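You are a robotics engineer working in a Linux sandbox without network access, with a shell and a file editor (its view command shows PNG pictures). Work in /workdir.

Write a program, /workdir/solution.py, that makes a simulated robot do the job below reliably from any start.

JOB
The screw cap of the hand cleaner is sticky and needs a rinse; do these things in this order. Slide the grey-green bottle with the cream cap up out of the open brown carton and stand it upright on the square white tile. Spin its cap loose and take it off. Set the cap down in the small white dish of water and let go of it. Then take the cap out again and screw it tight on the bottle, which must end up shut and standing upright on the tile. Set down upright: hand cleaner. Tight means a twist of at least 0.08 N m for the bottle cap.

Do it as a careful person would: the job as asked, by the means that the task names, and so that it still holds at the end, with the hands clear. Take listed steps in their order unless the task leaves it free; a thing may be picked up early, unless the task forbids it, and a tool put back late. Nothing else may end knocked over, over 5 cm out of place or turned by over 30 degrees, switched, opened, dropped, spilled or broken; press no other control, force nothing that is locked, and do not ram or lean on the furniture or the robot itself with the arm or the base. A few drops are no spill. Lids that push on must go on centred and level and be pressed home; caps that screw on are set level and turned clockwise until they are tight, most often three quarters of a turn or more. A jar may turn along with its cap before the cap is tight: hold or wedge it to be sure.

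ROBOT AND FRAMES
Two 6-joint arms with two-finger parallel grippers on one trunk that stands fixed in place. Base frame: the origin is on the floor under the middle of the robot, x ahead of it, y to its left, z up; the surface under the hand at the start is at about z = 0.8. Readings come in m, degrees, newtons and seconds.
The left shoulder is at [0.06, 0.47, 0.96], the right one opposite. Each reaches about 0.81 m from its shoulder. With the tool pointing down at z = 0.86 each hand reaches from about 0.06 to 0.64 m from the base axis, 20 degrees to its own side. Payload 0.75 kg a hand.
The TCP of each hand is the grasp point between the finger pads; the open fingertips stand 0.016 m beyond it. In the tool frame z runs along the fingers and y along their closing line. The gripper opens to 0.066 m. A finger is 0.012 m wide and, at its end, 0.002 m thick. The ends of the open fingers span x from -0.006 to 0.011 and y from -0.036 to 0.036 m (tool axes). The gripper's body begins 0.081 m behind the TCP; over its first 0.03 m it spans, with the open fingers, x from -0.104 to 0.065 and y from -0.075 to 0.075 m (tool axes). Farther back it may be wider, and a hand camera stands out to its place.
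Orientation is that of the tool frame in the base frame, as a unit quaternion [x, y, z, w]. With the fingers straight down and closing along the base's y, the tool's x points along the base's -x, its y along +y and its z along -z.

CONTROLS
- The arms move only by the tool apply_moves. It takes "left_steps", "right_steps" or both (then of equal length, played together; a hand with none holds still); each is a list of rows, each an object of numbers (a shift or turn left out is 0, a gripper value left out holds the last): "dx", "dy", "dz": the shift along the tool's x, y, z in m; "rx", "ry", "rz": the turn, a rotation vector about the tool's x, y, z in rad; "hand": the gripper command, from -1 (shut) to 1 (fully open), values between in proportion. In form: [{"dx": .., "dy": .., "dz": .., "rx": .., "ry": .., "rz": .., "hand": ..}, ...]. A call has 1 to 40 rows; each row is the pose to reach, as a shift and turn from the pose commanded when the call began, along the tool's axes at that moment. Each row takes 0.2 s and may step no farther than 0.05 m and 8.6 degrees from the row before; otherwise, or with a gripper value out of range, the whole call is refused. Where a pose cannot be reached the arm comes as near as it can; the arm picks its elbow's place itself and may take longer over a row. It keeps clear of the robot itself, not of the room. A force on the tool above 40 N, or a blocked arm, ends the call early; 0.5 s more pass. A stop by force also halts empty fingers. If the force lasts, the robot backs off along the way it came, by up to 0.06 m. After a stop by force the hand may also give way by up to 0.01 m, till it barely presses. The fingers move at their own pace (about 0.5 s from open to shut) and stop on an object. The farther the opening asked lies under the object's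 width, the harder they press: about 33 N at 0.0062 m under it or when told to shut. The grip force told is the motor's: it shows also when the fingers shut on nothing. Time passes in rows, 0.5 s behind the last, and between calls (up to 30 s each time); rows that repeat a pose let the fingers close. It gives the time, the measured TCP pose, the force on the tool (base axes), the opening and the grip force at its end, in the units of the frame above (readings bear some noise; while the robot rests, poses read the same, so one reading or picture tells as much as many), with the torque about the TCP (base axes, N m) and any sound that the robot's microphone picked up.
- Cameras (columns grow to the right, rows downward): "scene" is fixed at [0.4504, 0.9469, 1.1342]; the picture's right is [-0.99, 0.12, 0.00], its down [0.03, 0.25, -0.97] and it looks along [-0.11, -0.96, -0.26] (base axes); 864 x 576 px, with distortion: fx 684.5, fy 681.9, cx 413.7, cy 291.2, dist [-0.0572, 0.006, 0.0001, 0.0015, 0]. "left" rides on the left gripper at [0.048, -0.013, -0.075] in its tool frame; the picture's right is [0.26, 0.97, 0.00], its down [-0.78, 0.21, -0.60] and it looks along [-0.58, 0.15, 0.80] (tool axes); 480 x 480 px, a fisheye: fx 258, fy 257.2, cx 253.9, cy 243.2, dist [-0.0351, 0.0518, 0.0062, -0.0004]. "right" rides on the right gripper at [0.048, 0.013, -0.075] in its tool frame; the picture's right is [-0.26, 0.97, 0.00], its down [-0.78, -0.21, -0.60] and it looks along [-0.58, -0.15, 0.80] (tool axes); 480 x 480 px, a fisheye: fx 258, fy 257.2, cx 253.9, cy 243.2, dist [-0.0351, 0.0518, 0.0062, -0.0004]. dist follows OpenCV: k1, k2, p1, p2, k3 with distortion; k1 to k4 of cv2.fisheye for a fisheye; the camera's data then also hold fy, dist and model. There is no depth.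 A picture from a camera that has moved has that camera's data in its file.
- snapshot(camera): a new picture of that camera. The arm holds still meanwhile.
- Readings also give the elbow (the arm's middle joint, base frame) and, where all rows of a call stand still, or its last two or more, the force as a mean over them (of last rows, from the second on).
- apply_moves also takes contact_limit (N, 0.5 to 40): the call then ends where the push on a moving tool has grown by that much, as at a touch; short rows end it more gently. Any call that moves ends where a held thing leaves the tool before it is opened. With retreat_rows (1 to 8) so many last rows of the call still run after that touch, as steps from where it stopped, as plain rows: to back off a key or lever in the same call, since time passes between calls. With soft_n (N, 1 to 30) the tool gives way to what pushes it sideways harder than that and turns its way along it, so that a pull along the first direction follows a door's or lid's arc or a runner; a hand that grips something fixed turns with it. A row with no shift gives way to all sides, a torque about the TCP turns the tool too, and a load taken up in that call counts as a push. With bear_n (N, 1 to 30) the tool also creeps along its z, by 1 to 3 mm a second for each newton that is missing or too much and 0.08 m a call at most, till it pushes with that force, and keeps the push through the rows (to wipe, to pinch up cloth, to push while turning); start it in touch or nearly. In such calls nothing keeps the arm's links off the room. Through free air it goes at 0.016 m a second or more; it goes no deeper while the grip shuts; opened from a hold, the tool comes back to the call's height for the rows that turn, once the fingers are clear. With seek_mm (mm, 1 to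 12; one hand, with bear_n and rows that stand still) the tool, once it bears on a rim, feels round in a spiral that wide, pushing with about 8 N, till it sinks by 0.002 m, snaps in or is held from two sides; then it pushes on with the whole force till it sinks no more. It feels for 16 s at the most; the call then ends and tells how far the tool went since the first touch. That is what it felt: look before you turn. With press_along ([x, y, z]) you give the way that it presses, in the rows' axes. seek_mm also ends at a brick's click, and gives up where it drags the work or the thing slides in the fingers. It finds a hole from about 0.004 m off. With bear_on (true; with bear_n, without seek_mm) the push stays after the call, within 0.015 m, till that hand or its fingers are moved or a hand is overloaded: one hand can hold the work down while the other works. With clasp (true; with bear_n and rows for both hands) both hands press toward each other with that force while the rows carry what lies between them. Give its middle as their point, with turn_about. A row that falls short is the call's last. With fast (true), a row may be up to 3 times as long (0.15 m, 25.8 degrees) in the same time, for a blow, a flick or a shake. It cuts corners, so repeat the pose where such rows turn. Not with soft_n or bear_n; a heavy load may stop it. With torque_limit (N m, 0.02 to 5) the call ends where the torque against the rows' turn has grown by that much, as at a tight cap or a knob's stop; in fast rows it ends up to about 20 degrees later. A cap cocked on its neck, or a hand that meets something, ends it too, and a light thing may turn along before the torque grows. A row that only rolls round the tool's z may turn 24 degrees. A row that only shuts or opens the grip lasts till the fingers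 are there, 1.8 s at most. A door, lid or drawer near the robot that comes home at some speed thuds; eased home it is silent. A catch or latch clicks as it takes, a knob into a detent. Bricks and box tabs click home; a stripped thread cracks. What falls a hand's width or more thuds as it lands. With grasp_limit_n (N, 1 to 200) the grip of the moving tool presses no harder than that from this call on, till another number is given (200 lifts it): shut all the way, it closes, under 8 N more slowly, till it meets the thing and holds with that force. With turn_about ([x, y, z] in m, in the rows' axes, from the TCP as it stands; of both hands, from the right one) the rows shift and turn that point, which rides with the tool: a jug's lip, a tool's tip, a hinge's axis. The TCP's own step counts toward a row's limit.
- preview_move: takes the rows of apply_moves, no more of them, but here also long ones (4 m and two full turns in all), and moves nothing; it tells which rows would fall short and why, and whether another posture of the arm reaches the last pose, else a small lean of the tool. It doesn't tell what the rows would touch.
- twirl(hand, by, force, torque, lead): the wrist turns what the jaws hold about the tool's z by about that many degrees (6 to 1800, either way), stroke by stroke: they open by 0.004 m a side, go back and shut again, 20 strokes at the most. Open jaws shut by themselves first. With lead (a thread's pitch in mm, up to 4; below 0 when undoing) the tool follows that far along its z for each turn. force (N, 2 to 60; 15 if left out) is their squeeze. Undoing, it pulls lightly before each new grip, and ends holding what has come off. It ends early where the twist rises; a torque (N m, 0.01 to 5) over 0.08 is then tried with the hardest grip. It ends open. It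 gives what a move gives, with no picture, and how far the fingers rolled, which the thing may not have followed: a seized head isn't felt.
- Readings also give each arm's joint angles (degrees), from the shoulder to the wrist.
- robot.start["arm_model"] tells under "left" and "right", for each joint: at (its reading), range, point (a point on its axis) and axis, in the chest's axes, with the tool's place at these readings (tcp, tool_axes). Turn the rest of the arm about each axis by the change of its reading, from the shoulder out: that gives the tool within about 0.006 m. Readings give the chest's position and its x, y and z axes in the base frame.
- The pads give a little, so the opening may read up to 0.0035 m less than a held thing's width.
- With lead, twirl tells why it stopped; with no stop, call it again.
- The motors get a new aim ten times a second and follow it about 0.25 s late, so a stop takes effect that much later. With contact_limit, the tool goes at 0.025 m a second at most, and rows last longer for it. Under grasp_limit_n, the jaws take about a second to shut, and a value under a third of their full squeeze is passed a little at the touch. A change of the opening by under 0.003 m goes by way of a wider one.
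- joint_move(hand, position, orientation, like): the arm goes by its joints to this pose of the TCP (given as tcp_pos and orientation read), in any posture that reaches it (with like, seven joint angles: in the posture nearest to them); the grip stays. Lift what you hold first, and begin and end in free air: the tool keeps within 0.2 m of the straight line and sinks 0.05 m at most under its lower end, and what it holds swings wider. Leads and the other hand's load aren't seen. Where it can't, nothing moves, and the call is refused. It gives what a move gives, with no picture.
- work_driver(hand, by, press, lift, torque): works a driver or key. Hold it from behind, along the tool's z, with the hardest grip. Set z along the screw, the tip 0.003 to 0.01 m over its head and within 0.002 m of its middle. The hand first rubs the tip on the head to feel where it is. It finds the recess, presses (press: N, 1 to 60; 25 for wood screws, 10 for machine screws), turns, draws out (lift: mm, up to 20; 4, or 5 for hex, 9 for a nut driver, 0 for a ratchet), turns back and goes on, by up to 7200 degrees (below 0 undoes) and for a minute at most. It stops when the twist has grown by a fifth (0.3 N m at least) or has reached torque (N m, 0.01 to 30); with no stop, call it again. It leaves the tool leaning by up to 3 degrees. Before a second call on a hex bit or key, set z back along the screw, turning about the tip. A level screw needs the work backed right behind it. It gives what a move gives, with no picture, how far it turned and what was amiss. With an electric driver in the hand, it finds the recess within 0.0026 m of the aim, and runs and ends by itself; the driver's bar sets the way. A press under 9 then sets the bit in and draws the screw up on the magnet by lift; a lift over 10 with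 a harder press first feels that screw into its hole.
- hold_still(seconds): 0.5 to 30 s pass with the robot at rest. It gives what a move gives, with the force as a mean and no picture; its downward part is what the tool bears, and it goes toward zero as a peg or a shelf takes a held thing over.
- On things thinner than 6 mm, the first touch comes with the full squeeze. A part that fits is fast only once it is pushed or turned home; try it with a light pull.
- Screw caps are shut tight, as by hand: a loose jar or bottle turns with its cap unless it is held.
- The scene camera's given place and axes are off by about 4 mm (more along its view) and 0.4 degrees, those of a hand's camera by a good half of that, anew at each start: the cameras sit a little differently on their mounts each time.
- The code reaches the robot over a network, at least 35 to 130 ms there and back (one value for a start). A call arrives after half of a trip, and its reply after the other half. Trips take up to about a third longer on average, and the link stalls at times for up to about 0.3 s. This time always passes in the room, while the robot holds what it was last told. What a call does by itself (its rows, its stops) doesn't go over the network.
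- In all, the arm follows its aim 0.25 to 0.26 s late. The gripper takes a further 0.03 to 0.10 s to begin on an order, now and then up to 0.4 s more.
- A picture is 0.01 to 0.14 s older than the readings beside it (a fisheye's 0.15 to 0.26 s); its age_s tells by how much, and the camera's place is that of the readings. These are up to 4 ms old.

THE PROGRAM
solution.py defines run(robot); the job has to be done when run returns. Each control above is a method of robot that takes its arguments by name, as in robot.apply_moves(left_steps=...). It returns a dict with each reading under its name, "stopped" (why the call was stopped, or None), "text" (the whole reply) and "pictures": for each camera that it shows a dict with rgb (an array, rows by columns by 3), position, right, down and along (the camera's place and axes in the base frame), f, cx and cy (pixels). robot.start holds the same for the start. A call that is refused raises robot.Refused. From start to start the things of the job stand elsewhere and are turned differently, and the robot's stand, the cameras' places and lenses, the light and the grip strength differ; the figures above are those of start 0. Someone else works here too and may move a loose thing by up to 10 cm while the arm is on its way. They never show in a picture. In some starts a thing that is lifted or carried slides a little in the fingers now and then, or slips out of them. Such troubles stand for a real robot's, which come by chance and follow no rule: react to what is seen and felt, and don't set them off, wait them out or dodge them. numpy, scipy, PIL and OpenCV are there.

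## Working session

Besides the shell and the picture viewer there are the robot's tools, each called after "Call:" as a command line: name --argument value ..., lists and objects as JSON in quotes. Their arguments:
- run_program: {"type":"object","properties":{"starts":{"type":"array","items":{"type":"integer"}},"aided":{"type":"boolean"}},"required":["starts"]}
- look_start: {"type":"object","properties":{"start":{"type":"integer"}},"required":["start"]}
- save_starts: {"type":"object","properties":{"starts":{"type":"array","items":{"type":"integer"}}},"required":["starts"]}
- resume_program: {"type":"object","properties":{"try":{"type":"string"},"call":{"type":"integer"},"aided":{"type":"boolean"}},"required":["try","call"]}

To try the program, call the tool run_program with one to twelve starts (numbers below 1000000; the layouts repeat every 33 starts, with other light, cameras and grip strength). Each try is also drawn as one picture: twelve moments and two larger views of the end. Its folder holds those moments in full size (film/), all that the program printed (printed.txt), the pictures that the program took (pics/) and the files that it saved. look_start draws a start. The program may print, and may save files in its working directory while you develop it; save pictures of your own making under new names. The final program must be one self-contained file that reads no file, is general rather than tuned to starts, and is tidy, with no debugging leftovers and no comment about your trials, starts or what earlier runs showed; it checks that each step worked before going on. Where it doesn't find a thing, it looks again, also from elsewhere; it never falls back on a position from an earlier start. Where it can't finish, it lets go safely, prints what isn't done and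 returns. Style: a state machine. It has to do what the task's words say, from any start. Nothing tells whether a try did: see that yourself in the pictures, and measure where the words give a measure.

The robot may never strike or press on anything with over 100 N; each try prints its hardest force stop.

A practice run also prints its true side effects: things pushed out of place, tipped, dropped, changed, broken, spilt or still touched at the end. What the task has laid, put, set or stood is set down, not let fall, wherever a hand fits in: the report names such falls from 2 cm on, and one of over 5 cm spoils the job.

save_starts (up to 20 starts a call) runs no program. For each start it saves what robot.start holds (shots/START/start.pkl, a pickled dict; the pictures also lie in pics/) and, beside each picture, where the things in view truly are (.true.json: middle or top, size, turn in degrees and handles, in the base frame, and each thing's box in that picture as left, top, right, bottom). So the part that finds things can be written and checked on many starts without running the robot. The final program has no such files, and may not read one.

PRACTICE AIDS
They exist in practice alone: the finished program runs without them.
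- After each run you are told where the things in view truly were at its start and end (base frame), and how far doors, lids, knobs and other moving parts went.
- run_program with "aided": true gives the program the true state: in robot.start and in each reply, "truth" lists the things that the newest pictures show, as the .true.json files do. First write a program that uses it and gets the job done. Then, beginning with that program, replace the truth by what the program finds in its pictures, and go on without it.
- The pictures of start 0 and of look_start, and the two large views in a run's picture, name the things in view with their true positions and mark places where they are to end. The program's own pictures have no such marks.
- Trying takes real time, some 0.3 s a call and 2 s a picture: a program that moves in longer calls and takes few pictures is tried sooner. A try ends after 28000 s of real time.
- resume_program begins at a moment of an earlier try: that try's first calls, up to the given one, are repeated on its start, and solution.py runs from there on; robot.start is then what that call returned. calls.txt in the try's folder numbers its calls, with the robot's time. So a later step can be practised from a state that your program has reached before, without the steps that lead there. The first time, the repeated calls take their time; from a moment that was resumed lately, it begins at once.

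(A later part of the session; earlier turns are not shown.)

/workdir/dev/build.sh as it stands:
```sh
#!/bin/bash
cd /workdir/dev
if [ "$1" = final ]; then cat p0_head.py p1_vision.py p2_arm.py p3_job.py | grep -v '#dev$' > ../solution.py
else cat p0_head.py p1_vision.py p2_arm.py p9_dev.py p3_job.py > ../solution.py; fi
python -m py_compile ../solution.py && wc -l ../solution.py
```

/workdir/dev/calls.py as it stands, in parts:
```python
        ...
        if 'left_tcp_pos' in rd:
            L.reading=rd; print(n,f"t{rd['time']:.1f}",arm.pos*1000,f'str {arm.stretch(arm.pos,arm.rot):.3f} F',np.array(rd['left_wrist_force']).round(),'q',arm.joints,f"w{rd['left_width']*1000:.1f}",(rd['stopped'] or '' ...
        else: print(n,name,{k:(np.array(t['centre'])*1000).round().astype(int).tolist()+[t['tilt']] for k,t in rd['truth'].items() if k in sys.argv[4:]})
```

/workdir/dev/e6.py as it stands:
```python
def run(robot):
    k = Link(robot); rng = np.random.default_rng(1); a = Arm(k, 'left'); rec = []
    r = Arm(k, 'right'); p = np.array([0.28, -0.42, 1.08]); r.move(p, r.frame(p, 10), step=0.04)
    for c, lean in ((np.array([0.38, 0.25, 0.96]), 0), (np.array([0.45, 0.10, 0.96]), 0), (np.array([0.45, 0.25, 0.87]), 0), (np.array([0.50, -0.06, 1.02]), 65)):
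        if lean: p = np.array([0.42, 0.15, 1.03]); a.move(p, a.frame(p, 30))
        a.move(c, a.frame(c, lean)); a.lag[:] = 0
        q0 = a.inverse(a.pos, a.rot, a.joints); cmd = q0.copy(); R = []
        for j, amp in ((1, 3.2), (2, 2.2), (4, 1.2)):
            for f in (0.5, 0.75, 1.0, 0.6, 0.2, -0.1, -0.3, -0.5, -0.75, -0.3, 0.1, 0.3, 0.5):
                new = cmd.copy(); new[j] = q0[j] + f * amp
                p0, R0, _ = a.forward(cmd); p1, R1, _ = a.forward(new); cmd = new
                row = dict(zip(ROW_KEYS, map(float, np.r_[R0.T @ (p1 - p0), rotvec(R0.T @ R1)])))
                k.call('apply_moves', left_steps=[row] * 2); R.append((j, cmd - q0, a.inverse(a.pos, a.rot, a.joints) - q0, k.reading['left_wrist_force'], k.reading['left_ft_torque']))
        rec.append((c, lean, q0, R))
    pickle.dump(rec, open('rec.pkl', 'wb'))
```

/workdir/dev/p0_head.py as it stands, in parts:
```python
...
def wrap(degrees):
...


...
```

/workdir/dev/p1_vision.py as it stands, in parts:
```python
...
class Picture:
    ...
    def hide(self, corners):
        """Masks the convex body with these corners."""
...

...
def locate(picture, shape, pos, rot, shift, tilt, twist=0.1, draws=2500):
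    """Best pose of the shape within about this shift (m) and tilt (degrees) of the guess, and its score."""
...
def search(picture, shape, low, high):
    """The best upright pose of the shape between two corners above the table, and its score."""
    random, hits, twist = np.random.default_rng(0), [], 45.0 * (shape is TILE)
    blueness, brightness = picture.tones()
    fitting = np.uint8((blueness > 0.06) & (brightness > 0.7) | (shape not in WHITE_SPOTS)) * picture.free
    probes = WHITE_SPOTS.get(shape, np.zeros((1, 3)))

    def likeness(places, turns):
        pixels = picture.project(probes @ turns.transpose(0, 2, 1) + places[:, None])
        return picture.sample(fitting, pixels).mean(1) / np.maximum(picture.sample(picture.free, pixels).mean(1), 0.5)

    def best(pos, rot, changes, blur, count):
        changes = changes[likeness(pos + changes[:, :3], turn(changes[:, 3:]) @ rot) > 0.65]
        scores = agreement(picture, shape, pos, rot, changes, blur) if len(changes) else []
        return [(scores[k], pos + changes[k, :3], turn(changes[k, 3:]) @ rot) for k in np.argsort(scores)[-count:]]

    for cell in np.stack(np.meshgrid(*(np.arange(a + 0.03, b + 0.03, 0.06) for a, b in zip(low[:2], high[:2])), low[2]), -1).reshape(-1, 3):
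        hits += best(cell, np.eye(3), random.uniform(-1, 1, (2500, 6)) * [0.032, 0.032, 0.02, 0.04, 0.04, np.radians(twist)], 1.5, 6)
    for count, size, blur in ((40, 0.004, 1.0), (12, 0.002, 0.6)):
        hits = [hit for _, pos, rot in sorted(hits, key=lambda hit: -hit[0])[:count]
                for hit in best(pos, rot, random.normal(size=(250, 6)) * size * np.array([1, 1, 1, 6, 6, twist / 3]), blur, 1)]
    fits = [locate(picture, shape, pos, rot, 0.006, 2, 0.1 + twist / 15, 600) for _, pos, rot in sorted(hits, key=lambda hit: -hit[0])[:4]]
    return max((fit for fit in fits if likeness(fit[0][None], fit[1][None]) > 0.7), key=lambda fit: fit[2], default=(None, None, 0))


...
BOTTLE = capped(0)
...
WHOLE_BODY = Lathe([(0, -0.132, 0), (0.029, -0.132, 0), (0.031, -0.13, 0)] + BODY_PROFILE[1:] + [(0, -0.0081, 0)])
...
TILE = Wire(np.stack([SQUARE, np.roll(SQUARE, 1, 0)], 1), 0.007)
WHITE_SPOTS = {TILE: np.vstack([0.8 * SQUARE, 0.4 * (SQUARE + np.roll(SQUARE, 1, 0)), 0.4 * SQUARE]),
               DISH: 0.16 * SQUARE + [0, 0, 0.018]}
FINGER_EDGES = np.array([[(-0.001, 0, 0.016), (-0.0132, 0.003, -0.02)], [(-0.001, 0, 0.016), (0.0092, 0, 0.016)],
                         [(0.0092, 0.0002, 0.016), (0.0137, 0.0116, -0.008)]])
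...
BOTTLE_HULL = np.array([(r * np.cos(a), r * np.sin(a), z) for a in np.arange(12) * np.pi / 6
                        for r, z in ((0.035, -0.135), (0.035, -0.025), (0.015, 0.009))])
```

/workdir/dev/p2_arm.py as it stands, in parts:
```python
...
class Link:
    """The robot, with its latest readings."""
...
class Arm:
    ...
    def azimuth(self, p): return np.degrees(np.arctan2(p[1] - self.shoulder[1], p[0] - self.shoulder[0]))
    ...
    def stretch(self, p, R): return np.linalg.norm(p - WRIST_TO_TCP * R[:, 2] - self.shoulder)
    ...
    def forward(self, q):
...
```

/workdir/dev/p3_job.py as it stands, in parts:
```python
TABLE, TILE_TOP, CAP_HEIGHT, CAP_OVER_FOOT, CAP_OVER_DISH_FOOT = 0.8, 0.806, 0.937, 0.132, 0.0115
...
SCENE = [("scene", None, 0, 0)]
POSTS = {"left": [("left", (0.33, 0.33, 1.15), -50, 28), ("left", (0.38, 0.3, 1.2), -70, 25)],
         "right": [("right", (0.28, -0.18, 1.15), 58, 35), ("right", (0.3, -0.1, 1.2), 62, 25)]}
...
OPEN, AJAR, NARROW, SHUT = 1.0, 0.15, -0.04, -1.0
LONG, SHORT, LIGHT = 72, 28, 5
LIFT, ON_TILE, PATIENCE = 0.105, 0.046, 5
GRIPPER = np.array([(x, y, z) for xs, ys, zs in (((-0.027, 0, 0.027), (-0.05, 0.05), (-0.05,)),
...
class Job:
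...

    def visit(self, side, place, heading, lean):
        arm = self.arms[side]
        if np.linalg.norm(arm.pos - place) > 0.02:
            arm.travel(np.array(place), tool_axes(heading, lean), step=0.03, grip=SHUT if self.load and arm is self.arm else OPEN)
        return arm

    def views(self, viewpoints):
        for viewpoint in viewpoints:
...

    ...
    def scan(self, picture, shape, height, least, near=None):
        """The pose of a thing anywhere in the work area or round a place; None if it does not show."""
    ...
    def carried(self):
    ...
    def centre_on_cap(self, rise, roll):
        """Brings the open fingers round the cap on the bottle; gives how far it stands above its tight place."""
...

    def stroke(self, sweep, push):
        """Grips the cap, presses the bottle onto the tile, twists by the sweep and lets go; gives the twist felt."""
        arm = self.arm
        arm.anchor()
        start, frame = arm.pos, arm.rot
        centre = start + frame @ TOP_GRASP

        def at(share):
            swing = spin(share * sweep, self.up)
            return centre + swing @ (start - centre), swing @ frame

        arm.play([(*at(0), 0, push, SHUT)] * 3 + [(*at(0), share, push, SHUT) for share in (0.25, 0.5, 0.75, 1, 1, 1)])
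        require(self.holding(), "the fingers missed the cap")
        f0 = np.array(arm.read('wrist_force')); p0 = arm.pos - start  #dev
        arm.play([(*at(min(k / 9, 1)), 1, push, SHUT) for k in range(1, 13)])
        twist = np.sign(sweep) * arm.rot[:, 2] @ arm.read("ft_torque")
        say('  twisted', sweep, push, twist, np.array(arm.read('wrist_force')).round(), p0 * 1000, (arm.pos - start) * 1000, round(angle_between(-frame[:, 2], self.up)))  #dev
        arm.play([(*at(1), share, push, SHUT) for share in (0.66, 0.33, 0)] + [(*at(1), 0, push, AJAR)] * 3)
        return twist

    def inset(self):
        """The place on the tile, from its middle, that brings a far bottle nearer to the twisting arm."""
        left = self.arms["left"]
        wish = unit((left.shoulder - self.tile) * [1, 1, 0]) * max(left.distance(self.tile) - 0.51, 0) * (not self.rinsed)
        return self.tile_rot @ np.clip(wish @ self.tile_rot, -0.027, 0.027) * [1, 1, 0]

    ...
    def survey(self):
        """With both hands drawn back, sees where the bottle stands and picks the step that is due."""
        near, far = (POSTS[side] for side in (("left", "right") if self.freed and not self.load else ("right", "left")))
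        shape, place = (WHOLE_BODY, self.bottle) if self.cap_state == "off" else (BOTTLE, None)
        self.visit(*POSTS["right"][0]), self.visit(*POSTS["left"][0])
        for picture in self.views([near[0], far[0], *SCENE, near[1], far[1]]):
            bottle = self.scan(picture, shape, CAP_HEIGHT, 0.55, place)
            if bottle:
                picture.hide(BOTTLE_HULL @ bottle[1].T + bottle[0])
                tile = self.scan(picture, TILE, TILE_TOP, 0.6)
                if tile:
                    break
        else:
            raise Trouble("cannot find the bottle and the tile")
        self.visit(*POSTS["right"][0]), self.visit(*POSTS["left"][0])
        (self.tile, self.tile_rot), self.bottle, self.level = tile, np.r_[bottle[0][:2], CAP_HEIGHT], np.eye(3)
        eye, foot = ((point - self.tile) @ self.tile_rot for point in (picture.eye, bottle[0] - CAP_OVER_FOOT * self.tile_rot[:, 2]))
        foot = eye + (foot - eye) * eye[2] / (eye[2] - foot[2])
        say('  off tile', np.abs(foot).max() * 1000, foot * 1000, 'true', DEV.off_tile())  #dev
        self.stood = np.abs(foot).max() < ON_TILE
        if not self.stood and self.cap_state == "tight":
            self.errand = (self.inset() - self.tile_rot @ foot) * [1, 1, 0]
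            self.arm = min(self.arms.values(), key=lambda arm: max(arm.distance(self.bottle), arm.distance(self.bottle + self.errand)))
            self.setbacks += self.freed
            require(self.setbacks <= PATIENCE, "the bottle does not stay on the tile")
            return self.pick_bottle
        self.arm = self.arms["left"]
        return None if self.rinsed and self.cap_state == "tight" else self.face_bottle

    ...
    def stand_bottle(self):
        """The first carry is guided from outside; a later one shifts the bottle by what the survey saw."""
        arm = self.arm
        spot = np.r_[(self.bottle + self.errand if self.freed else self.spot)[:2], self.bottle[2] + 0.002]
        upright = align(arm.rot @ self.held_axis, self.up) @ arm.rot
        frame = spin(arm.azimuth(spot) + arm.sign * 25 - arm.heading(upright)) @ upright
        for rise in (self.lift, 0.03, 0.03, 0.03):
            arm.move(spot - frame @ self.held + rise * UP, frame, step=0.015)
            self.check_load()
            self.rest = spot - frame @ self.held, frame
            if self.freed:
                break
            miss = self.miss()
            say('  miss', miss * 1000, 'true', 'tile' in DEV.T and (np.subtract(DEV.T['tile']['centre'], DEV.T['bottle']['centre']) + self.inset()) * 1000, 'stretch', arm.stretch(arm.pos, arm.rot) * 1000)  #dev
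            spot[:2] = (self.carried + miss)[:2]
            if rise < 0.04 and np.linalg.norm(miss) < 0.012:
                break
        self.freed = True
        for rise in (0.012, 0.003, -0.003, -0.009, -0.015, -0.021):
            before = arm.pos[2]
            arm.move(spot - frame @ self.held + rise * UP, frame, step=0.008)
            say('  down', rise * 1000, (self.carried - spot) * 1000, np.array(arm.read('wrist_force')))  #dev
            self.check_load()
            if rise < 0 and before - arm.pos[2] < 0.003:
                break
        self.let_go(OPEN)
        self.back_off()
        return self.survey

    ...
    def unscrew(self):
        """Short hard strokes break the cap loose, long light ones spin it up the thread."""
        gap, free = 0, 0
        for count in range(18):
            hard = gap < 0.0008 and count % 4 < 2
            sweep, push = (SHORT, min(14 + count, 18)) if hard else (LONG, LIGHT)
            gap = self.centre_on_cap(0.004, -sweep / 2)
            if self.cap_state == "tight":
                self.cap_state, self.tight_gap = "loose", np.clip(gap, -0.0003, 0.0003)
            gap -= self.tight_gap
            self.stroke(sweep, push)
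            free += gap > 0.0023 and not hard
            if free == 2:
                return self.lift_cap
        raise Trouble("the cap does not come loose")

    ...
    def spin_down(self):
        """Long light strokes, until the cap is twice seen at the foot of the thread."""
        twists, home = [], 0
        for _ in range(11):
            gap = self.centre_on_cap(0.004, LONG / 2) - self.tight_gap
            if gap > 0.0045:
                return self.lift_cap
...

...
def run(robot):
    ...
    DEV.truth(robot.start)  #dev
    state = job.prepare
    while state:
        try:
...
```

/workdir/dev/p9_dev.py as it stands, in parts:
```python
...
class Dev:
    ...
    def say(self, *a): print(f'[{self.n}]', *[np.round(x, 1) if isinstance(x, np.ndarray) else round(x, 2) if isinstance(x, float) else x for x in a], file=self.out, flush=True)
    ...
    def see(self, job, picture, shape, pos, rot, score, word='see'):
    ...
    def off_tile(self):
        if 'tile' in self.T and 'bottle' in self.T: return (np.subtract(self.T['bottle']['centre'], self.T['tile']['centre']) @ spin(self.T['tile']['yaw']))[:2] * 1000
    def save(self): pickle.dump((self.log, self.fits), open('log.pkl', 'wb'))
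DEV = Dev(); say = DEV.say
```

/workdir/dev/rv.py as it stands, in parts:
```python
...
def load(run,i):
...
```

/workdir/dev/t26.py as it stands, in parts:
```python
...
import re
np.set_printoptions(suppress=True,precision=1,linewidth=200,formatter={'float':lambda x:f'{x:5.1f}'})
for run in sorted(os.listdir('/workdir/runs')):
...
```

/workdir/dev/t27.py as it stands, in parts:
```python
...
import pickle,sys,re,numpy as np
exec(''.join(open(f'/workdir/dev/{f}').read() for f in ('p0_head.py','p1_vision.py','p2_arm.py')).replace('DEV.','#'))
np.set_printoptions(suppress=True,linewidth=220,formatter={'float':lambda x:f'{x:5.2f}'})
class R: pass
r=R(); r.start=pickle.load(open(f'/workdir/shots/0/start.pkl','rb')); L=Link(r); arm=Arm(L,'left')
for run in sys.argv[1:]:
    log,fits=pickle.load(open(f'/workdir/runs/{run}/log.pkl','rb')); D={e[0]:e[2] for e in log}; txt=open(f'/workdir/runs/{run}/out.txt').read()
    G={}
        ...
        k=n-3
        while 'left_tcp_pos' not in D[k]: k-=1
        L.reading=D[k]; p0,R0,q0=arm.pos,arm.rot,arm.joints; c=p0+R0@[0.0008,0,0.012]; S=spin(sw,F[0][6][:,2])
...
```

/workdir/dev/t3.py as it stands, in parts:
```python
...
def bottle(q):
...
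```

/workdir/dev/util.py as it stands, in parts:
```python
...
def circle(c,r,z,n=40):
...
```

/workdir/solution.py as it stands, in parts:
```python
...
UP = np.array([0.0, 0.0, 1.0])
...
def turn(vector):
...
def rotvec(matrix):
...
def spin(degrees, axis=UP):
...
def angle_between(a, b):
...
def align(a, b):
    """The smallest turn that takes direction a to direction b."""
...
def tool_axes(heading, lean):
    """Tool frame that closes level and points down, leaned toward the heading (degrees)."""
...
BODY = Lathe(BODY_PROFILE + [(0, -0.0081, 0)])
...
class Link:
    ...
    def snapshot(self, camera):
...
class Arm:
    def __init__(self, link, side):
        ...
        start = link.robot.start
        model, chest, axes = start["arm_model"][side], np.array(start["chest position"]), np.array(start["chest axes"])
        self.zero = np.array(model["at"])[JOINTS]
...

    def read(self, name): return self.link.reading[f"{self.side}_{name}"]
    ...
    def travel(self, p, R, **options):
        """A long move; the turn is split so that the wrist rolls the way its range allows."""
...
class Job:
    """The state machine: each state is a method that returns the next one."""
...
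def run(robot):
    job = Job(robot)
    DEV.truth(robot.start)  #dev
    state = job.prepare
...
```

```bash
cd /workdir/dev; cat > ed.py <<'EOF'
import re
class Ed:
    def __init__(self,f): self.f=f; self.s=open(f).read()
    def rep(self,a,b,n=1):
        assert self.s.count(a)==n,(a,self.s.count(a))
        self.s=self.s.replace(a,b)
    def meth(self,name,new):
        m=re.search(r'    def '+name+r'\(self.*?(?=\n    def |\n    # [A-Z]|\n    @property|\n    @static|\n\ndef |\n\nclass |\Z)',self.s,re.S)
        self.s=self.s[:m.start()]+(new.strip('\n')+'\n' if new.strip() else '')+self.s[m.end()+(not new.strip()):]
    def save(self): open(self.f,'w').write(self.s)
EOF
python - <<'EOF'
from ed import Ed
v=Ed('p1_vision.py')
v.rep('''    fitting = np.uint8((blueness > 0.06) & (brightness > 0.7) | (shape not in WHITE_SPOTS)) * picture.free
    probes = WHITE_SPOTS.get(shape, np.zeros((1, 3)))
''','''    fitting = np.uint8((blueness > 0.06) & (brightness > 0.7) if shape in WHITE_SPOTS else blueness < 0.04) * picture.free
    probes = WHITE_SPOTS.get(shape, GREEN_SPOTS)
''')
v.rep('''FINGER_EDGES =''','''GREEN_SPOTS = np.array([(0.022 * np.cos(a), 0.022 * np.sin(a), z) for a in np.arange(6) * np.pi / 3 for z in (-0.03, -0.05)])
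FINGER_EDGES =''')
v.save()
e=Ed('p3_job.py')
e.meth('visit','''
    def visit(self, side, place, heading, lean):
        arm, frame = self.arms[side], tool_axes(heading, lean)
        if np.linalg.norm(arm.pos - place) > 0.02 or np.linalg.norm(rotvec(arm.rot @ frame.T)) > 0.1:
            arm.travel(np.array(place), frame, step=0.03, grip=SHUT if self.load and arm is self.arm else OPEN)
        return arm
''')
e.meth('miss','''
    def off_spot(self, picture, centre, rot, rise=0.0):
        """Where the bottle's foot is from the tile's middle, given how high over the tile it is."""
        level = align(UP, self.tile_rot[:, 2])
        eye, foot = ((point - self.tile) @ level for point in (picture.eye, centre - CAP_OVER_FOOT * rot[:, 2]))
        return (eye + (foot - eye) * (eye[2] - rise) / (eye[2] - foot[2])) * [1, 1, 0]

    def miss(self, rise):
        """How far the hovering bottle is from over its place on the tile, as the idle hand or the scene camera sees it."""
        side, place, _, _ = POSTS["right" if self.arm.side == "left" else "left"][0]
        bearing = np.degrees(np.arctan2(*(self.carried - place)[1::-1]))
        for picture in self.views([(side, place, bearing + 8 * self.arm.sign, 38)] + SCENE):
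            centre, rot, score = locate(picture, WHOLE_BODY, self.carried, np.eye(3), 0.02, 3, draws=5000)
            DEV.see(self, picture, WHOLE_BODY, centre, rot, score)  #dev
            picture.hide(BOTTLE_HULL @ rot.T + centre)
            tile = score > 0.55 and self.scan(picture, TILE, TILE_TOP, 0.6, self.tile)
            if tile:
                self.tile, self.tile_rot = tile
                return self.inset() - self.off_spot(picture, centre, rot, rise)
        return np.zeros(3)
''')
e.rep('''        shape, place = (WHOLE_BODY, self.bottle) if self.cap_state == "off" else (BOTTLE, None)
''','')
e.rep('bottle = self.scan(picture, shape, CAP_HEIGHT, 0.55, place)','bottle = self.scan(picture, WHOLE_BODY if self.freed else BOTTLE, CAP_HEIGHT, 0.58)')
e.rep('''        eye, foot = ((point - self.tile) @ self.tile_rot for point in (picture.eye, bottle[0] - CAP_OVER_FOOT * self.tile_rot[:, 2]))
        foot = eye + (foot - eye) * eye[2] / (eye[2] - foot[2])
        say('  off tile', np.abs(foot).max() * 1000, foot * 1000, 'true', DEV.off_tile())  #dev
        self.stood = np.abs(foot).max() < ON_TILE
''','''        foot = self.off_spot(picture, *bottle)
        say('  off tile', np.abs(foot @ self.tile_rot)[:2].max() * 1000, foot * 1000, 'true', DEV.off_tile())  #dev
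        self.stood = np.abs(foot @ self.tile_rot)[:2].max() < ON_TILE
''')
e.rep('self.errand = (self.inset() - self.tile_rot @ foot) * [1, 1, 0]','self.errand = self.inset() - foot')
e.rep('''            self.rest = spot - frame @ self.held, frame
            if self.freed:
                break
            miss = self.miss()
''','''            self.rest, self.freed = (spot - frame @ self.held, frame), True
            if not guided:
                break
            miss = self.miss(self.carried[2] - spot[2])
''')
e.rep('''        self.freed = True
        for rise in (0.012''','''        for rise in (0.012''')
e.rep('''        arm = self.arm
        spot = np.r_[(self.bottle + self.errand if self.freed else self.spot)[:2]''','''        arm, guided = self.arm, not self.freed
        spot = np.r_[(self.spot if guided else self.bottle + self.errand)[:2]''')
e.rep('ON_TILE, PATIENCE = 0.105, 0.046','ON_TILE, PATIENCE = 0.105, 0.038')
e.rep('-0.027, 0.027) * [1, 1, 0]','-0.025, 0.025) * [1, 1, 0]')
e.rep('''    def stroke(self, sweep, push):''','''    def gauge_skew(self, sweep):
        """Finds how the readings' error changes as the hand swings round the cap: shift and tilt per degree."""
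        ends = []
        for roll in (sweep / 2, -sweep / 2):
            self.centre_on_cap(0.004, roll)
            ends.append(np.r_[self.bottle, rotvec(self.level)])
        self.skew = (ends[0] - ends[1]) / sweep
        say('  skew', self.skew[:3] * 72000, np.degrees(self.skew[3:]) * 72)  #dev

    def stroke(self, sweep, push):''')
e.rep('''            swing = spin(share * sweep, self.up)
            return centre + swing @ (start - centre), swing @ frame''','''            skew = share * sweep * self.skew
            swing = turn(skew[3:]) @ spin(share * sweep, self.up)
            return centre + skew[:3] + swing @ (start - centre), swing @ frame''')
e.rep('''        f0 = np.array(arm.read('wrist_force')); p0 = arm.pos - start  #dev
''','''        f0 = np.array(arm.read('wrist_force')); p0 = arm.pos - start; DEV.peek(self, 'pressed')  #dev
''')
e.rep('''p0 * 1000, (arm.pos - start) * 1000, round(angle_between(-frame[:, 2], self.up)))  #dev''','''p0 * 1000, (arm.pos - at(1)[0]) * 1000, round(angle_between(-frame[:, 2], self.up))); DEV.peek(self, 'turned')  #dev''')
e.rep('''        gap, free = 0, 0
''','''        gap, free = 0, 0
        self.gauge_skew(LONG)
''')
e.rep('''        twists, home = [], 0
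''','''        twists, home = [], 0
        self.gauge_skew(-LONG)
''')
e.save()
d=Ed('p9_dev.py')
d.rep("    def save(self)","""    PEEK = True
    def peek(self, job, word):
        if self.PEEK: job.link.snapshot('scene'); b, c = (np.array(self.T[k]['centre']) * 1000 for k in ('bottle', 'cap')); self.say('   peek', word, c[:2].round().astype(int), (c - b)[:2].round().astype(int), self.T['bottle']['tilt'], self.T['bottle']['yaw'], self.T['cap']['yaw'])
    def save(self)""")
d.rep("return (np.subtract(self.T['bottle']['centre'], self.T['tile']['centre']) @ spin(self.T['tile']['yaw']))[:2] * 1000","o = np.subtract(self.T['bottle']['centre'], self.T['tile']['centre']) * 1000; return f\"{np.abs(o @ spin(self.T['tile']['yaw']))[:2].max():.0f} {o[:2].round()}\"")
d.save()
EOF
cat > mk_resume.sh <<'EOF'
#!/bin/bash
# mk_resume.sh "python lines run before the loop (job, robot, OLD)" ; builds a dev solution for resume_program
cd /workdir/dev; ./build.sh >/dev/null
python - "$1" <<'PY'
import sys
s=open('/workdir/solution.py').read()
s=s.replace("    state = job.prepare\n","".join("    "+l+"\n" for l in sys.argv[1].split("\n")))
open('/workdir/solution.py','w').write(s)
PY
python -m py_compile ../solution.py
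EOF
chmod +x mk_resume.sh; grep -E 'mount' ../runs/018_start{21,10,4}/out.txt; grep -E '^\[(39|40|41|42|43)\]' ../runs/018_start21/out.txt | cut -c1-170; grep -B2 '== unscrew' ../runs/018_start{10,4}/out.txt | cut -c1-200; sed -n '40,43p' ../runs/018_start21/calls.txt | cut -c1-100
```

```text
../runs/018_start21/out.txt:[0] mount [-1.3  3.  -3.2] 0.98
../runs/018_start21/out.txt:[0] mount [-0.3  0.7  0.9] 0.95
../runs/018_start10/out.txt:[0] mount [-1.  -1.2 -1.7] 0.97
../runs/018_start10/out.txt:[0] mount [ 0.8 -1.3  1.5] 0.91
../runs/018_start4/out.txt:[0] mount [ 0.7  1.2 -1.5] 0.96
../runs/018_start4/out.txt:[0] mount [-2.3  2.1 -1.5] 0.88
[39]   see BOTTLE 0.76 [556 134 935] tilt [ 2.9 -0.6] hand [14.1 -2.2 47.7] B[554 134 871] y92 t0 C[554 134 938] y92 t0
[42]   see BOTTLE 0.79 [555 133 936] tilt [ 2.8 -0.5] hand [ 4.6 -0.4 24.8] B[554 134 871] y92 t0 C[554 134 938] y92 t0
[42] == unscrew left 79.5
../runs/018_start10/out.txt-[40]   see BOTTLE 0.84 [540 157 941] tilt [-4.1  1.7] hand [13.2 -1.6 46.2] B[543 159 871] y84 t0 C[543 159 938] y84 t0
../runs/018_start10/out.txt-[43]   see BOTTLE 0.84 [541 158 941] tilt [-4.4  1.9] hand [ 4.3 -0.  23.6] B[543 159 871] y84 t0 C[543 159 938] y84 t0
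../runs/018_start10/out.txt:[43] == unscrew left 85.1
--
../runs/018_start4/out.txt-[38]   see BOTTLE 0.74 [515 107 936] tilt [ 3.  -2.9] hand [ 7.1 -1.7 46.9] B[512 110 871] y72 t0 C[512 110 938] y72 t0
../runs/018_start4/out.txt-[41]   see BOTTLE 0.75 [514 106 937] tilt [ 3.  -2.9] hand [ 2.6 -2.3 24. ] B[512 110 871] y72 t0 C[512 110 938] y72 t0
../runs/018_start4/out.txt:[41] == unscrew left 78.2
40 78.1 s apply_moves
41 79.5 s apply_moves
42 79.5 s snapshot
43 81.4 s apply_moves
```

```bash
cd /workdir/dev; cat > mk_resume.sh <<'EOF'
#!/bin/bash
# mk_resume.sh RUN CALL "python lines that set job fields and state"
cd /workdir/dev; ./build.sh >/dev/null
python - "$1" "$2" "$3" <<'PY'
import sys,pickle,re,numpy as np
run,n=sys.argv[1],int(sys.argv[2]); D=f'/workdir/runs/{run}'
log,fits=pickle.load(open(D+'/log.pkl','rb')); txt=open(D+'/out.txt').read()
st=pickle.load(open('/workdir/shots/0/start.pkl','rb')); st={k:st[k] for k in ('arm_model','chest position','chest axes')}
rd=[e[2] for e in log if e[0]<=n and 'left_tcp_pos' in e[2]][-1]
M=[[float(x)/1000 for x in m.split()] for m in re.findall(r'mount \[(.*?)\]',txt)]
B=[f for f in fits if f[0]<=n and f[1] in('BOTTLE','BODY')][-1]; T=[f for f in fits if f[0]<=n and f[1]=='TILE'][-1]
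s=open('/workdir/solution.py').read()
s=s.replace("    job = Job(robot)\n",f"    robot.start = {{**{st!r}, **{rd!r}, **robot.start}}\n    job = Job(robot)\n")
pre=f"""job.arms['left'].mount, job.arms['right'].mount = np.array({M[:2]})
job.bottle = np.array({B[5].tolist()}); job.level = align(UP, np.array({B[6][:,2].tolist()})); job.cap = job.bottle; job.tight_gap = 0
job.tile, job.tile_rot = np.array({T[5].tolist()}), np.array({T[6].tolist()}); job.freed = job.stood = True
"""
s=s.replace("    state = job.prepare\n","".join("    "+l+"\n" for l in (pre+sys.argv[3]).split("\n")))
open('/workdir/solution.py','w').write(s)
PY
python -m py_compile ../solution.py
EOF
cat > st.sh <<'EOF'
#!/bin/bash
grep -E '== (unscrew|tighten|lift_cap|spin_down|survey)|gap|twisted|SETBACK|see BODY|peek|skew' /workdir/runs/$1/out.txt | awk '/see BODY/{match($0,/B\[.*/); t=substr($0,RSTART); next} /gap/{sub(/\]/,""); g=$NF; next} /peek pressed/{$1="";$2="";$3=""; pp=$0; next} /peek turned/{$1="";$2="";$3=""; print "      ->", pp, "->", $0; next} /twisted/{print $0, "gap", g, t; next} {print}' | sed -E 's/ +/ /g; s/twisted //; s/\[([0-9]+) ([0-9]+) 871\]/\1,\2/; s/ C\[[^]]*\]//; s/ t0//g; s/\[ /[/g' | awk '/^ ->/{printf "%s",$0; next} {printf "\n%s",$0} END{print ""}'
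EOF
./mk_resume.sh 018_start21 42 "job.lift_cap = job.spin_down; job.survey = None; job.recover = None; state = job.unscrew"
```

```text
(no output)
```

Call:
resume_program --try "018_start21" --call 42 --aided true

```text
start 21: the program ran to its end; ended at 190 s after 88 calls; force stops 1, the hardest at 40 N; side effects: cleaner bottle/cap is still touched; picture: runs/019_start21/film.png
truly, at the start (base frame, m): hand cleaner bottle middle [0.545, -0.062, 0.869], turned 66.0 degrees; baking tile top [0.576, 0.106, 0.805], turned 176.0 degrees; bottle cap middle [0.545, -0.062, 0.936], turned 66.0 degrees; mixing dish top [0.407, 0.275, 0.804], turned 93.0 degrees; mixing dish middle [0.407, 0.275, 0.813], turned 93.0 degrees; baking tile middle [0.576, 0.106, 0.803], turned 176.0 degrees; open carton middle [0.55, -0.07, 0.842], turned 90.0 degrees
truly, at the end (base frame, m): hand cleaner bottle middle [0.549, 0.139, 0.871], turned 136.0 degrees; baking tile top [0.576, 0.106, 0.805], turned 176.0 degrees; bottle cap middle [0.549, 0.139, 0.939], turned -66.0 degrees; mixing dish top [0.407, 0.275, 0.804], turned 93.0 degrees; baking tile middle [0.576, 0.106, 0.803], turned 176.0 degrees; mixing dish middle [0.407, 0.275, 0.813], turned 93.0 degrees; open carton middle [0.55, -0.07, 0.842], turned 90.0 degrees; marbled clay charm middle [0.699, 0.43, 0.96], turned 180.0 degrees; second left small parts cabinet drawer middle [0.7, 0.43, 0.975], slid to 0.0 (shut 0.0, open 0.125); third left small parts cabinet drawer middle [0.7, 0.43, 0.902], slid to 0.0 (shut 0.0, open 0.125); marbled clay charm middle [0.699, 0.43, 0.887], turned 140.0 degrees; top left small parts cabinet drawer middle [0.7, 0.43, 1.048], slid to 0.0 (shut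 0.0, open 0.125); clear plastic box middle [0.861, 0.056, 0.818], turned 64.0 degrees; clay block middle [0.872, 0.201, 0.808], turned 65.0 degrees; copper mica jar lid middle [0.873, 0.065, 0.819], turned 25.0 degrees; silver mica jar middle [0.881, 0.033, 0.819], turned -17.0 degrees
truly, parts that move: top left small parts cabinet drawer slides from 0 (shut) to 125 (open) mm: 0 at the start, 0 to 0 on the way, 0 at the end; second left small parts cabinet drawer slides from 0 (shut) to 125 (open) mm: 0 at the start, 0 to 0 on the way, 0 at the end; third left small parts cabinet drawer slides from 0 (shut) to 125 (open) mm: 0 at the start, 0 to 0 on the way, 0 at the end
Setback: the arm was stopped.
Not done: rinsing the cap, shutting the bottle.
```

```bash
cd /workdir/dev; ls -t ../runs | head -1; ./st.sh $(ls -t ../runs | head -1)
```

```text
019_start21

[0] == unscrew left 79.5
[25] skew [3.8 0.2 4.9] [-0.5 0.4 0. ]
[36] 28 14 0.08 [-18. 14. 13.] [-0.7 0.9 -1.1] [-4.3 1.5 -1.5] 21 gap 0.1] B556,133 y97 y97 -> [555 133] [0 0] 0 97.0 97.0 -> [552 134] [0 -1] 0 123.0 124.0
[49] 28 15 0.07 [-16. 12. 12.] [-0.2 0. -0.4] [-2.4 3.6 -4.4] 20 gap ] B553,134 y124 y125 -> [552 134] [-1 0] 0 124.0 124.0 -> [552 138] [0 0] 0 130.0 142.0
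[62] 72 5 -0.03 [-14. 14. 3.] [0.3 0.3 0.3] [-1.7 1.4 0.1] 25 gap 0.3] B552,138 y130 y142 -> [551 138] [0 0] 0 131.0 143.0 -> [551 140] [0 0] 0 135.0 -146.0
[75] 72 5 -0.0 [-13. 12. 6.] [0.4 0.3 -0.5] [-2. -0.3 -0.4] 24 gap 0.8] B551,140 y135 y-146 -> [550 140] [0 0] 0 135.0 -146.0 -> [550 140] [0 0] 0 135.0 -74.0
[86] SETBACK the arm was stopped 
```

```bash
cd /workdir/dev; python calls.py 019_start21 62 88 | cut -c1-190; grep -A1 -E '!!' ../runs/019_start21/out.txt | cut -c1-250; python calls.py 018_start21 53 58 | cut -c1-190;  python calls.py 018_start21 270 276 | cut -c1-190; grep '!!' ../runs/018_start21/out.txt | cut -c1-150
```

```text
62 t158.5 [548.1 137.5 951.5] str 0.555 F [-14.  14.   3.] q [ 40.5  37.5  58.2 -20.2  67.4  46.2] w23.8 
63 snap scene {}
64 t160.5 [548.6 136.3 951.9] str 0.558 F [-9.  8.  1.] q [ 40.6  38.1  57.  -20.2  68.4  46.3] w37.7 
65 t163.6 [551.3 141.1 945.8] str 0.553 F [-23.  12.  -5.] q [ 29.3  37.2  59.1  14.7  65.5 -45.1] w37.7 
66 t165.0 [550.8 141.4 945.5] str 0.554 F [-20.  11.  -4.] q [ 29.4  37.2  59.1  14.5  65.7 -45. ] w37.7 
67 t166.3 [548.7 138.5 945.3] str 0.554 F [-9.  7. -1.] q [ 29.9  37.4  58.8  13.9  66.  -45. ] w37.7 
68 snap left {}
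69 t168.0 [546.9 140.8 947.6] str 0.556 F [-18.  10.  -3.] q [ 29.8  37.4  58.1  13.8  67.7 -44.1] w37.7 
70 t169.3 [549.9 141.9 947.8] str 0.556 F [ 1. -1.  5.] q [ 29.5  37.5  57.9  14.1  67.3 -44.2] w37.7 
71 t170.7 [548.6 141.7 946. ] str 0.555 F [-6.  2.  1.] q [ 29.5  37.5  58.2  14.4  67.3 -44.6] w37.7 
72 snap left {}
73 t173.6 [549.  142.  945.5] str 0.555 F [ 9. -1. 15.] q [ 29.4  37.5  58.4  14.3  67.1 -44.8] w23.8 
74 snap scene {}
75 t176.6 [547.6 137.7 950.3] str 0.555 F [-13.  12.   6.] q [ 40.2  37.5  58.4 -19.1  67.3  45.7] w23.8 
76 snap scene {}
77 t178.6 [547.5 137.5 950.1] str 0.556 F [-3.  3.  2.] q [ 40.2  37.7  57.9 -19.2  67.8  46.1] w37.7 
78 t181.4 [549.6 140.6 943.3] str 0.561 F [-23.  14.  -5.] q [ 33.3  38.7  55.7   2.   69.  -15.3] w37.7 
79 t182.7 [548.8 141.  945.7] str 0.563 F [-13.   9.  -2.] q [ 33.5  38.8  54.7   1.5  70.3 -15.5] w37.7 
80 t184.1 [548.  140.4 945.7] str 0.563 F [-12.   9.  -3.] q [ 33.6  38.9  54.7   1.5  70.4 -15.5] w37.7 
81 snap left {}
82 t185.7 [547.7 140.2 948.6] str 0.564 F [-21.  13.  -6.] q [ 33.4  38.9  54.1   2.2  71.1 -15.5] w37.7 
83 snap left {}
84 t188.7 [546.9 141.1 948. ] str 0.564 F [ 8. -4. 25.] q [ 33.2  39.   54.    2.5  71.6 -15.6] w23.8 
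85 snap scene {}
86 t190.1 [547.1 139.8 946.7] str 0.564 F [ 8. -6.  3.] q [34.1 39.  54.2  0.1 71.1 -6.4] w23.8 stopped in row 5 (left hand): the force on the tool passed i
87 snap scene {}
88 snap left {}
[86]   !! stopped in row 5 (left hand): the force on the tool passed its limit at 40 N (the readings are from after the stop); the commanded pose is now the measured one
[86] SETBACK the arm was stopped 
53 t97.0 [551.9 140.9 948.3] str 0.564 F [ 2. -1. -7.] q [ 33.   39.1  53.9   2.4  70.4 -16.1] w38.1 
54 t98.4 [552.6 140.5 948.9] str 0.564 F [ 7. -4. -5.] q [ 33.1  39.1  53.8   2.3  70.2 -15.6] w38.1 
55 t99.7 [550.9 139.9 947.1] str 0.564 F [ 26. -16.   3.] q [ 33.2  39.   54.2   2.3  70.1 -15.3] w38.1 
56 snap left {}
57 t102.5 [550.7 140.4 946.7] str 0.562 F [ 6. -4.  3.] q [ 33.3  38.8  54.8   2.   69.6 -15.3] w23.5 stopped in row 9 (left hand): the force on the tool passed i
58 snap scene {}
270 t452.3 [547.5 155.6 950.8] str 0.564 F [-2.  2.  4.] q [35.1 38.7 53.8 -6.7 74.2 17.1] w38.1 
271 snap left {}
272 t454.4 [544.2 159.  949.2] str 0.561 F [ 25. -19.   4.] q [34.9 37.8 55.7 -6.6 73.5 17.1] w38.1 
273 t455.7 [545.6 160.9 948. ] str 0.559 F [ 26. -17.   4.] q [34.5 37.4 56.5 -6.2 72.5 16.9] w38.1 
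274 snap left {}
275 t458.6 [544.6 161.4 947.6] str 0.558 F [ 5. -4.  4.] q [34.5 37.1 57.2 -6.1 72.2 16.9] w23.5 stopped in row 9 (left hand): the force on the tool passed i
276 snap scene {}
[57]   !! stopped in row 9 (left hand): the force on the tool passed its limit at 40 N (the readings are from after the stop); the commanded pose is n
[275]   !! stopped in row 9 (left hand): the force on the tool passed its limit at 40 N (the readings are from after the stop); the commanded pose is 
```

```bash
cd /workdir/dev; cat > t28.py <<'EOF'
# force at the cap from elbow and wrist torques alone, in hard strokes
import pickle,sys,re,numpy as np,glob,os
exec(''.join(open(f'/workdir/dev/{f}').read() for f in ('p0_head.py','p1_vision.py','p2_arm.py')).replace('DEV.','#'))
np.set_printoptions(suppress=True,linewidth=220,formatter={'float':lambda x:f'{x:5.1f}'})
class R: pass
r=R(); r.start=pickle.load(open(f'/workdir/shots/0/start.pkl','rb')); L=Link(r); arm=Arm(L,'left')
def est(rd):
    L.reading=rd; p,Rm,J=arm.forward(arm.joints); tau=J.T@np.r_[rd['left_wrist_force'],np.array(rd['left_ft_torque'])/0.2]
    Jc=J[:3]+np.cross(J[3:].T/0.2,Rm@[0,0,0.012]).T
    A=np.c_[Jc.T,J[5]/0.2]; w=1/np.array([0.6,1e3,1,0.3,0.2,0.05])
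    x=np.linalg.lstsq(A*w[:,None],tau*w,rcond=None)[0]; F=spin(-arm.azimuth(p))@x[:3]
    return np.r_[F,(tau-A@x)[1]],x[3]
for run in sorted(os.path.basename(d) for a in sys.argv[1:] for d in glob.glob(f'/workdir/runs/{a}*')):
    log,fits=pickle.load(open(f'/workdir/runs/{run}/log.pkl','rb')); D={e[0]:e[2] for e in log}; txt=open(f'/workdir/runs/{run}/out.txt').read()
    print(run)
    for m in re.finditer(r'\[(\d+)\]   twisted (-?\d+) (\d+) (\S+).* (\d+)\n',txt):
        n,sw,push=int(m[1]),int(m[2]),int(m[3])
        if push<10: continue
        ks=[k for k in range(n,0,-1) if 'left_tcp_pos' in D[k]][:3]
        T0=[D[k]['truth'] for k in range(ks[1],0,-1) if 'truth' in D[k]][0]; T1=([D[k]['truth'] for k in range(n,n+30) if 'truth' in D.get(k,{})]+[T0])[0]
        rel=wrap(T1['cap']['yaw']-T1['bottle']['yaw']-T0['cap']['yaw']+T0['bottle']['yaw'])
        print(f' {sw:3d} p{push} l{m[5]:2s} free',est(D[ks[2]])[0],'pressed',est(D[ks[1]])[0],'end',est(D[n])[0],f'T{est(D[n])[1]:5.2f} tw{float(m[4]):5.2f} rel{rel:4.0f}')
EOF
python t28.py 018_start{21,4,10,6,8} 019
```

```text
018_start10
  28 p14 l12 free [ 22.2   1.6   0.2   0.0] pressed [-13.1  -1.0  14.7  -0.9] end [-11.5   1.1  13.7  -0.7] T-0.17 tw 0.16 rel  17
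  28 p15 l11 free [  4.1   0.1   4.5   0.5] pressed [ 18.2   1.4  29.6   0.4] end [ -2.1   0.6  21.7   0.4] T-0.07 tw 0.07 rel  28
 -28 p14 l3  free [ 24.4   1.1   2.6   0.6] pressed [-12.5   0.0  14.9  -0.9] end [ -2.3  -0.5  21.4  -0.8] T 0.18 tw 0.18 rel   0
 -28 p16 l2  free [ 24.8   0.6   2.4   0.6] pressed [  5.3   0.2  26.8  -0.3] end [-14.8  -1.0  17.3  -0.9] T 0.18 tw 0.18 rel   0
018_start21
  28 p14 l20 free [ 18.1   0.3   0.0   0.5] pressed [  7.2   1.1  22.4   0.0] end [-17.0   3.1  14.0  -1.0] T-0.06 tw 0.06 rel   1
  28 p14 l19 free [ -0.8   0.4  -4.3   0.2] pressed [-15.1   0.1  13.9  -0.8] end [-14.1   0.6  12.8  -1.1] T-0.03 tw 0.03 rel  23
  28 p15 l19 free [-23.3   0.1  -5.8  -0.8] pressed [ 15.7  -0.3  26.0   0.5] end [-19.5   2.4  14.2  -1.3] T-0.03 tw 0.03 rel  10
 -28 p14 l15 free [-19.5   0.7  -5.4  -0.8] pressed [ 10.3  -1.0  20.5   0.4] end [ -1.1  -0.1  16.2  -0.4] T 0.19 tw 0.18 rel   1
 -28 p14 l13 free [ 19.5  -1.6  -1.3  -0.3] pressed [ 19.9  -1.2  29.2   0.7] end [-17.6  -0.9  13.5  -0.7] T 0.18 tw 0.18 rel  -1
 -28 p16 l12 free [-21.2  -0.2  -6.2  -0.7] pressed [ 10.5  -0.4  23.1   0.3] end [-10.3   0.8  15.9  -0.6] T 0.14 tw 0.13 rel   0
 -28 p16 l11 free [-17.5   0.6  -4.0  -0.5] pressed [ 13.2  -0.6  24.2  -0.4] end [ -8.9   0.4  15.8  -0.6] T 0.18 tw 0.18 rel   0
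 -28 p16 l11 free [ -9.0  -0.5  -1.5  -0.6] pressed [ 13.7  -0.5  21.6  -0.1] end [  9.7   0.9  27.1   0.7] T 0.03 tw 0.03 rel   1
018_start4
  28 p14 l14 free [ 22.2   0.4   2.7   0.6] pressed [ 17.4   0.6  27.0   0.7] end [-15.7   1.2  17.0  -1.1] T-0.09 tw 0.09 rel   3
  28 p15 l13 free [ 24.7   0.6   2.7   0.7] pressed [ 10.3   1.0  25.6   0.5] end [-12.1   1.8  20.1  -0.8] T 0.00 tw 0.00 rel   4
  28 p18 l11 free [ -1.2  -1.2  -8.0  -0.5] pressed [ 12.6  -0.3  28.9   0.6] end [  5.7  -0.4  29.8   0.2] T-0.10 tw 0.10 rel  13
 -28 p14 l11 free [-11.9   0.9  -4.5  -0.5] pressed [ 11.2   0.6  19.6  -0.6] end [-10.0  -0.5  13.2  -0.5] T 0.23 tw 0.23 rel   0
 -28 p16 l10 free [ -9.6   0.0  -1.4  -0.2] pressed [ 13.8  -1.7  27.2   0.4] end [-12.3   0.7  16.0  -0.5] T 0.20 tw 0.20 rel   0
018_start6
  28 p14 l9  free [ 19.7  -0.5  -2.2  -0.2] pressed [-11.8  -0.6  14.5  -0.6] end [ -4.3  -1.2  17.6  -0.5] T-0.11 tw 0.11 rel  22
  28 p15 l8  free [ -8.3  -0.7  -0.7  -0.3] pressed [ 17.3  -0.2  31.1   0.7] end [ 17.2  -1.0  28.7   0.5] T-0.06 tw 0.06 rel  26
 -28 p14 l6  free [-19.2  -0.7  -5.6  -0.7] pressed [ -7.5  -0.6  12.8  -0.8] end [ -8.2  -1.0  15.4  -0.6] T 0.22 tw 0.22 rel   0
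 -28 p16 l7  free [  8.0  -0.8  -5.0  -0.3] pressed [ 17.3  -1.8  30.3   0.7] end [  0.4  -1.0  20.4  -0.1] T 0.20 tw 0.20 rel   0
018_start8
  28 p14 l3  free [  6.7  -0.6  -1.9   0.3] pressed [ -4.1   0.8  18.0  -0.4] end [ -2.4  -0.2  18.3  -0.5] T-0.18 tw 0.19 rel   0
  28 p15 l2  free [-12.5   1.3  -3.7  -0.4] pressed [ 16.1   0.9  28.9   0.7] end [ 10.5   0.4  25.0   0.1] T-0.09 tw 0.09 rel  28
  28 p18 l2  free [-12.5   1.5  -2.7  -0.5] pressed [  8.1   1.2  25.6   0.3] end [ -0.9  -1.8  22.4  -0.5] T-0.17 tw 0.17 rel   4
 -28 p14 l1  free [  6.8  -0.8   5.9   0.6] pressed [ -8.3  -0.3  14.0  -0.5] end [ 13.5  -1.1  24.4   0.7] T 0.24 tw 0.24 rel  -4
 -28 p16 l0  free [ 18.3   0.3   4.5   0.7] pressed [-11.4   1.7  14.4  -0.8] end [ -0.2  -0.4  21.6  -0.0] T 0.22 tw 0.22 rel  -1
019_start21
  28 p14 l21 free [  9.2   0.4   5.9   0.7] pressed [ 17.4   1.4  25.0   0.8] end [-18.5   1.2  12.7  -1.1] T-0.09 tw 0.08 rel   1
  28 p15 l20 free [-17.6  -0.4  -6.5  -0.5] pressed [  9.4   0.1  19.6  -0.4] end [-15.8   0.9  11.7  -1.0] T-0.07 tw 0.07 rel  11
```

```bash
cd /workdir/dev; cat > t29.py <<'EOF'
import pickle,sys,re,numpy as np,glob,os
exec(''.join(open(f'/workdir/dev/{f}').read() for f in ('p0_head.py','p1_vision.py','p2_arm.py')).replace('DEV.','#'))
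np.set_printoptions(suppress=True,linewidth=220,formatter={'float':lambda x:f'{x:5.2f}'})
import matplotlib; matplotlib.use('Agg'); import matplotlib.pyplot as plt
class R: pass
r=R(); r.start=pickle.load(open(f'/workdir/shots/0/start.pkl','rb')); L=Link(r); arm=Arm(L,'left')
rows=[]
for ri,d in enumerate(sorted(glob.glob('/workdir/runs/018*'))):
    log,fits=pickle.load(open(d+'/log.pkl','rb')); prev=None
    for n,name,rd in log:
        if 'left_tcp_pos' not in rd: continue
        L.reading=rd; q=arm.joints
        if prev is not None and rd['left_width']>0.03 and pw>0.03 and np.abs(q-prev).max()>0.05:
            p,Rm,J=arm.forward(q); F=np.array(rd['left_wrist_force']); T=np.array(rd['left_ft_torque'])
            Jw=J[:3]+np.cross(J[3:].T/0.2,-0.2*Rm[:,2]).T
            rows.append(np.r_[J[:3].T@F+J[3:].T@T/0.2,Jw.T@F,q-prev,arm.stretch(p,Rm),ri,np.linalg.norm(T)])
        prev=q; pw=rd['left_width']
X=np.array(rows); fig,ax=plt.subplots(2,3,figsize=(15,9))
ax[0,0].scatter(X[:,1],X[:,2],s=5,c=X[:,18]); ax[0,0].set_title('TCP: sh vs el')
ax[0,1].scatter(X[:,7],X[:,8],s=5,c=X[:,18]); ax[0,1].set_title('wrist: sh vs el')
ax[0,2].scatter(X[:,1],X[:,4],s=5,c=X[:,18]); ax[0,2].set_title('TCP: sh vs pitch')
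ax[1,0].scatter(np.clip(X[:,13],-1,1),X[:,7],s=5,c=X[:,19]); ax[1,0].set_title('dq sh vs tau wrist')
ax[1,1].scatter(np.clip(X[:,14],-1,1),X[:,8],s=5,c=X[:,19]); ax[1,1].set_title('dq el vs tau wrist')
ax[1,2].scatter(X[:,18],X[:,7],s=5,c=X[:,19]); ax[1,2].set_title('stretch vs tau sh'); plt.tight_layout(); plt.savefig('/workdir/v/a.png',dpi=75); print(np.percentile(X[:,20],[50,90,100]))
EOF
python t29.py
```

```text
Traceback (most recent call last):
  File "/workdir/dev/t29.py", line 4, in <module>
    import matplotlib; matplotlib.use('Agg'); import matplotlib.pyplot as plt
    ^^^^^^^^^^^^^^^^^
ModuleNotFoundError: No module named 'matplotlib'
```

View /workdir/v/a.png

```text
The path /workdir/v/a.png does not exist. Please provide a valid path.
```

```bash
cd /workdir/dev; cat > plot.py <<'EOF'
import cv2,numpy as np
def scatter(x,y,c,title,W=480):
    im=np.full((W,W,3),255,np.uint8); lo=np.array([x.min(),y.min()]); hi=np.array([x.max(),y.max()]); f=lambda a,b:(int(20+(a-lo[0])/(hi[0]-lo[0])*(W-40)),int(W-20-(b-lo[1])/(hi[1]-lo[1])*(W-50)))
    cv2.line(im,f(0,lo[1]),f(0,hi[1]),(200,200,200)); cv2.line(im,f(lo[0],0),f(hi[0],0),(200,200,200))
    col=cv2.applyColorMap(np.uint8((c-c.min())/max(np.ptp(c),1e-9)*255)[:,None],cv2.COLORMAP_JET)[:,0]
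    for a,b,k in zip(x,y,col): cv2.circle(im,f(a,b),2,tuple(map(int,k)),-1)
    cv2.putText(im,f'{title} x[{lo[0]:.2f},{hi[0]:.2f}] y[{lo[1]:.2f},{hi[1]:.2f}]',(4,16),0,0.45,(0,0,0),1); return im
def sheet(ims,n=3): cv2.imwrite('/workdir/v/a.png',np.vstack([np.hstack(ims[i:i+n]) for i in range(0,len(ims),n)]))
EOF
python - <<'EOF'
s=open('/workdir/dev/t29.py').read()
s=s.replace("import matplotlib; matplotlib.use('Agg'); import matplotlib.pyplot as plt","from plot import *")
s=s[:s.index('X=np.array(rows)')]+'''X=np.array(rows); C=lambda v:np.clip(v,-1,1)
sheet([scatter(X[:,1],X[:,2],X[:,18],'TCP sh/el'),scatter(X[:,7],X[:,8],X[:,18],'wrist sh/el'),scatter(X[:,1],X[:,4],X[:,18],'TCP sh/pitch'),
scatter(C(X[:,13]),X[:,1],X[:,19],'dq sh/tau TCP'),scatter(C(X[:,14]),X[:,2],X[:,19],'dq el/tau TCP'),scatter(X[:,18],X[:,1],X[:,19],'stretch/tau sh TCP')]); print(np.percentile(X[:,20],[50,90,100]))
'''
open('/workdir/dev/t29.py','w').write(s)
EOF
python t29.py
```

```text
[ 0.39  0.45  0.51]
```

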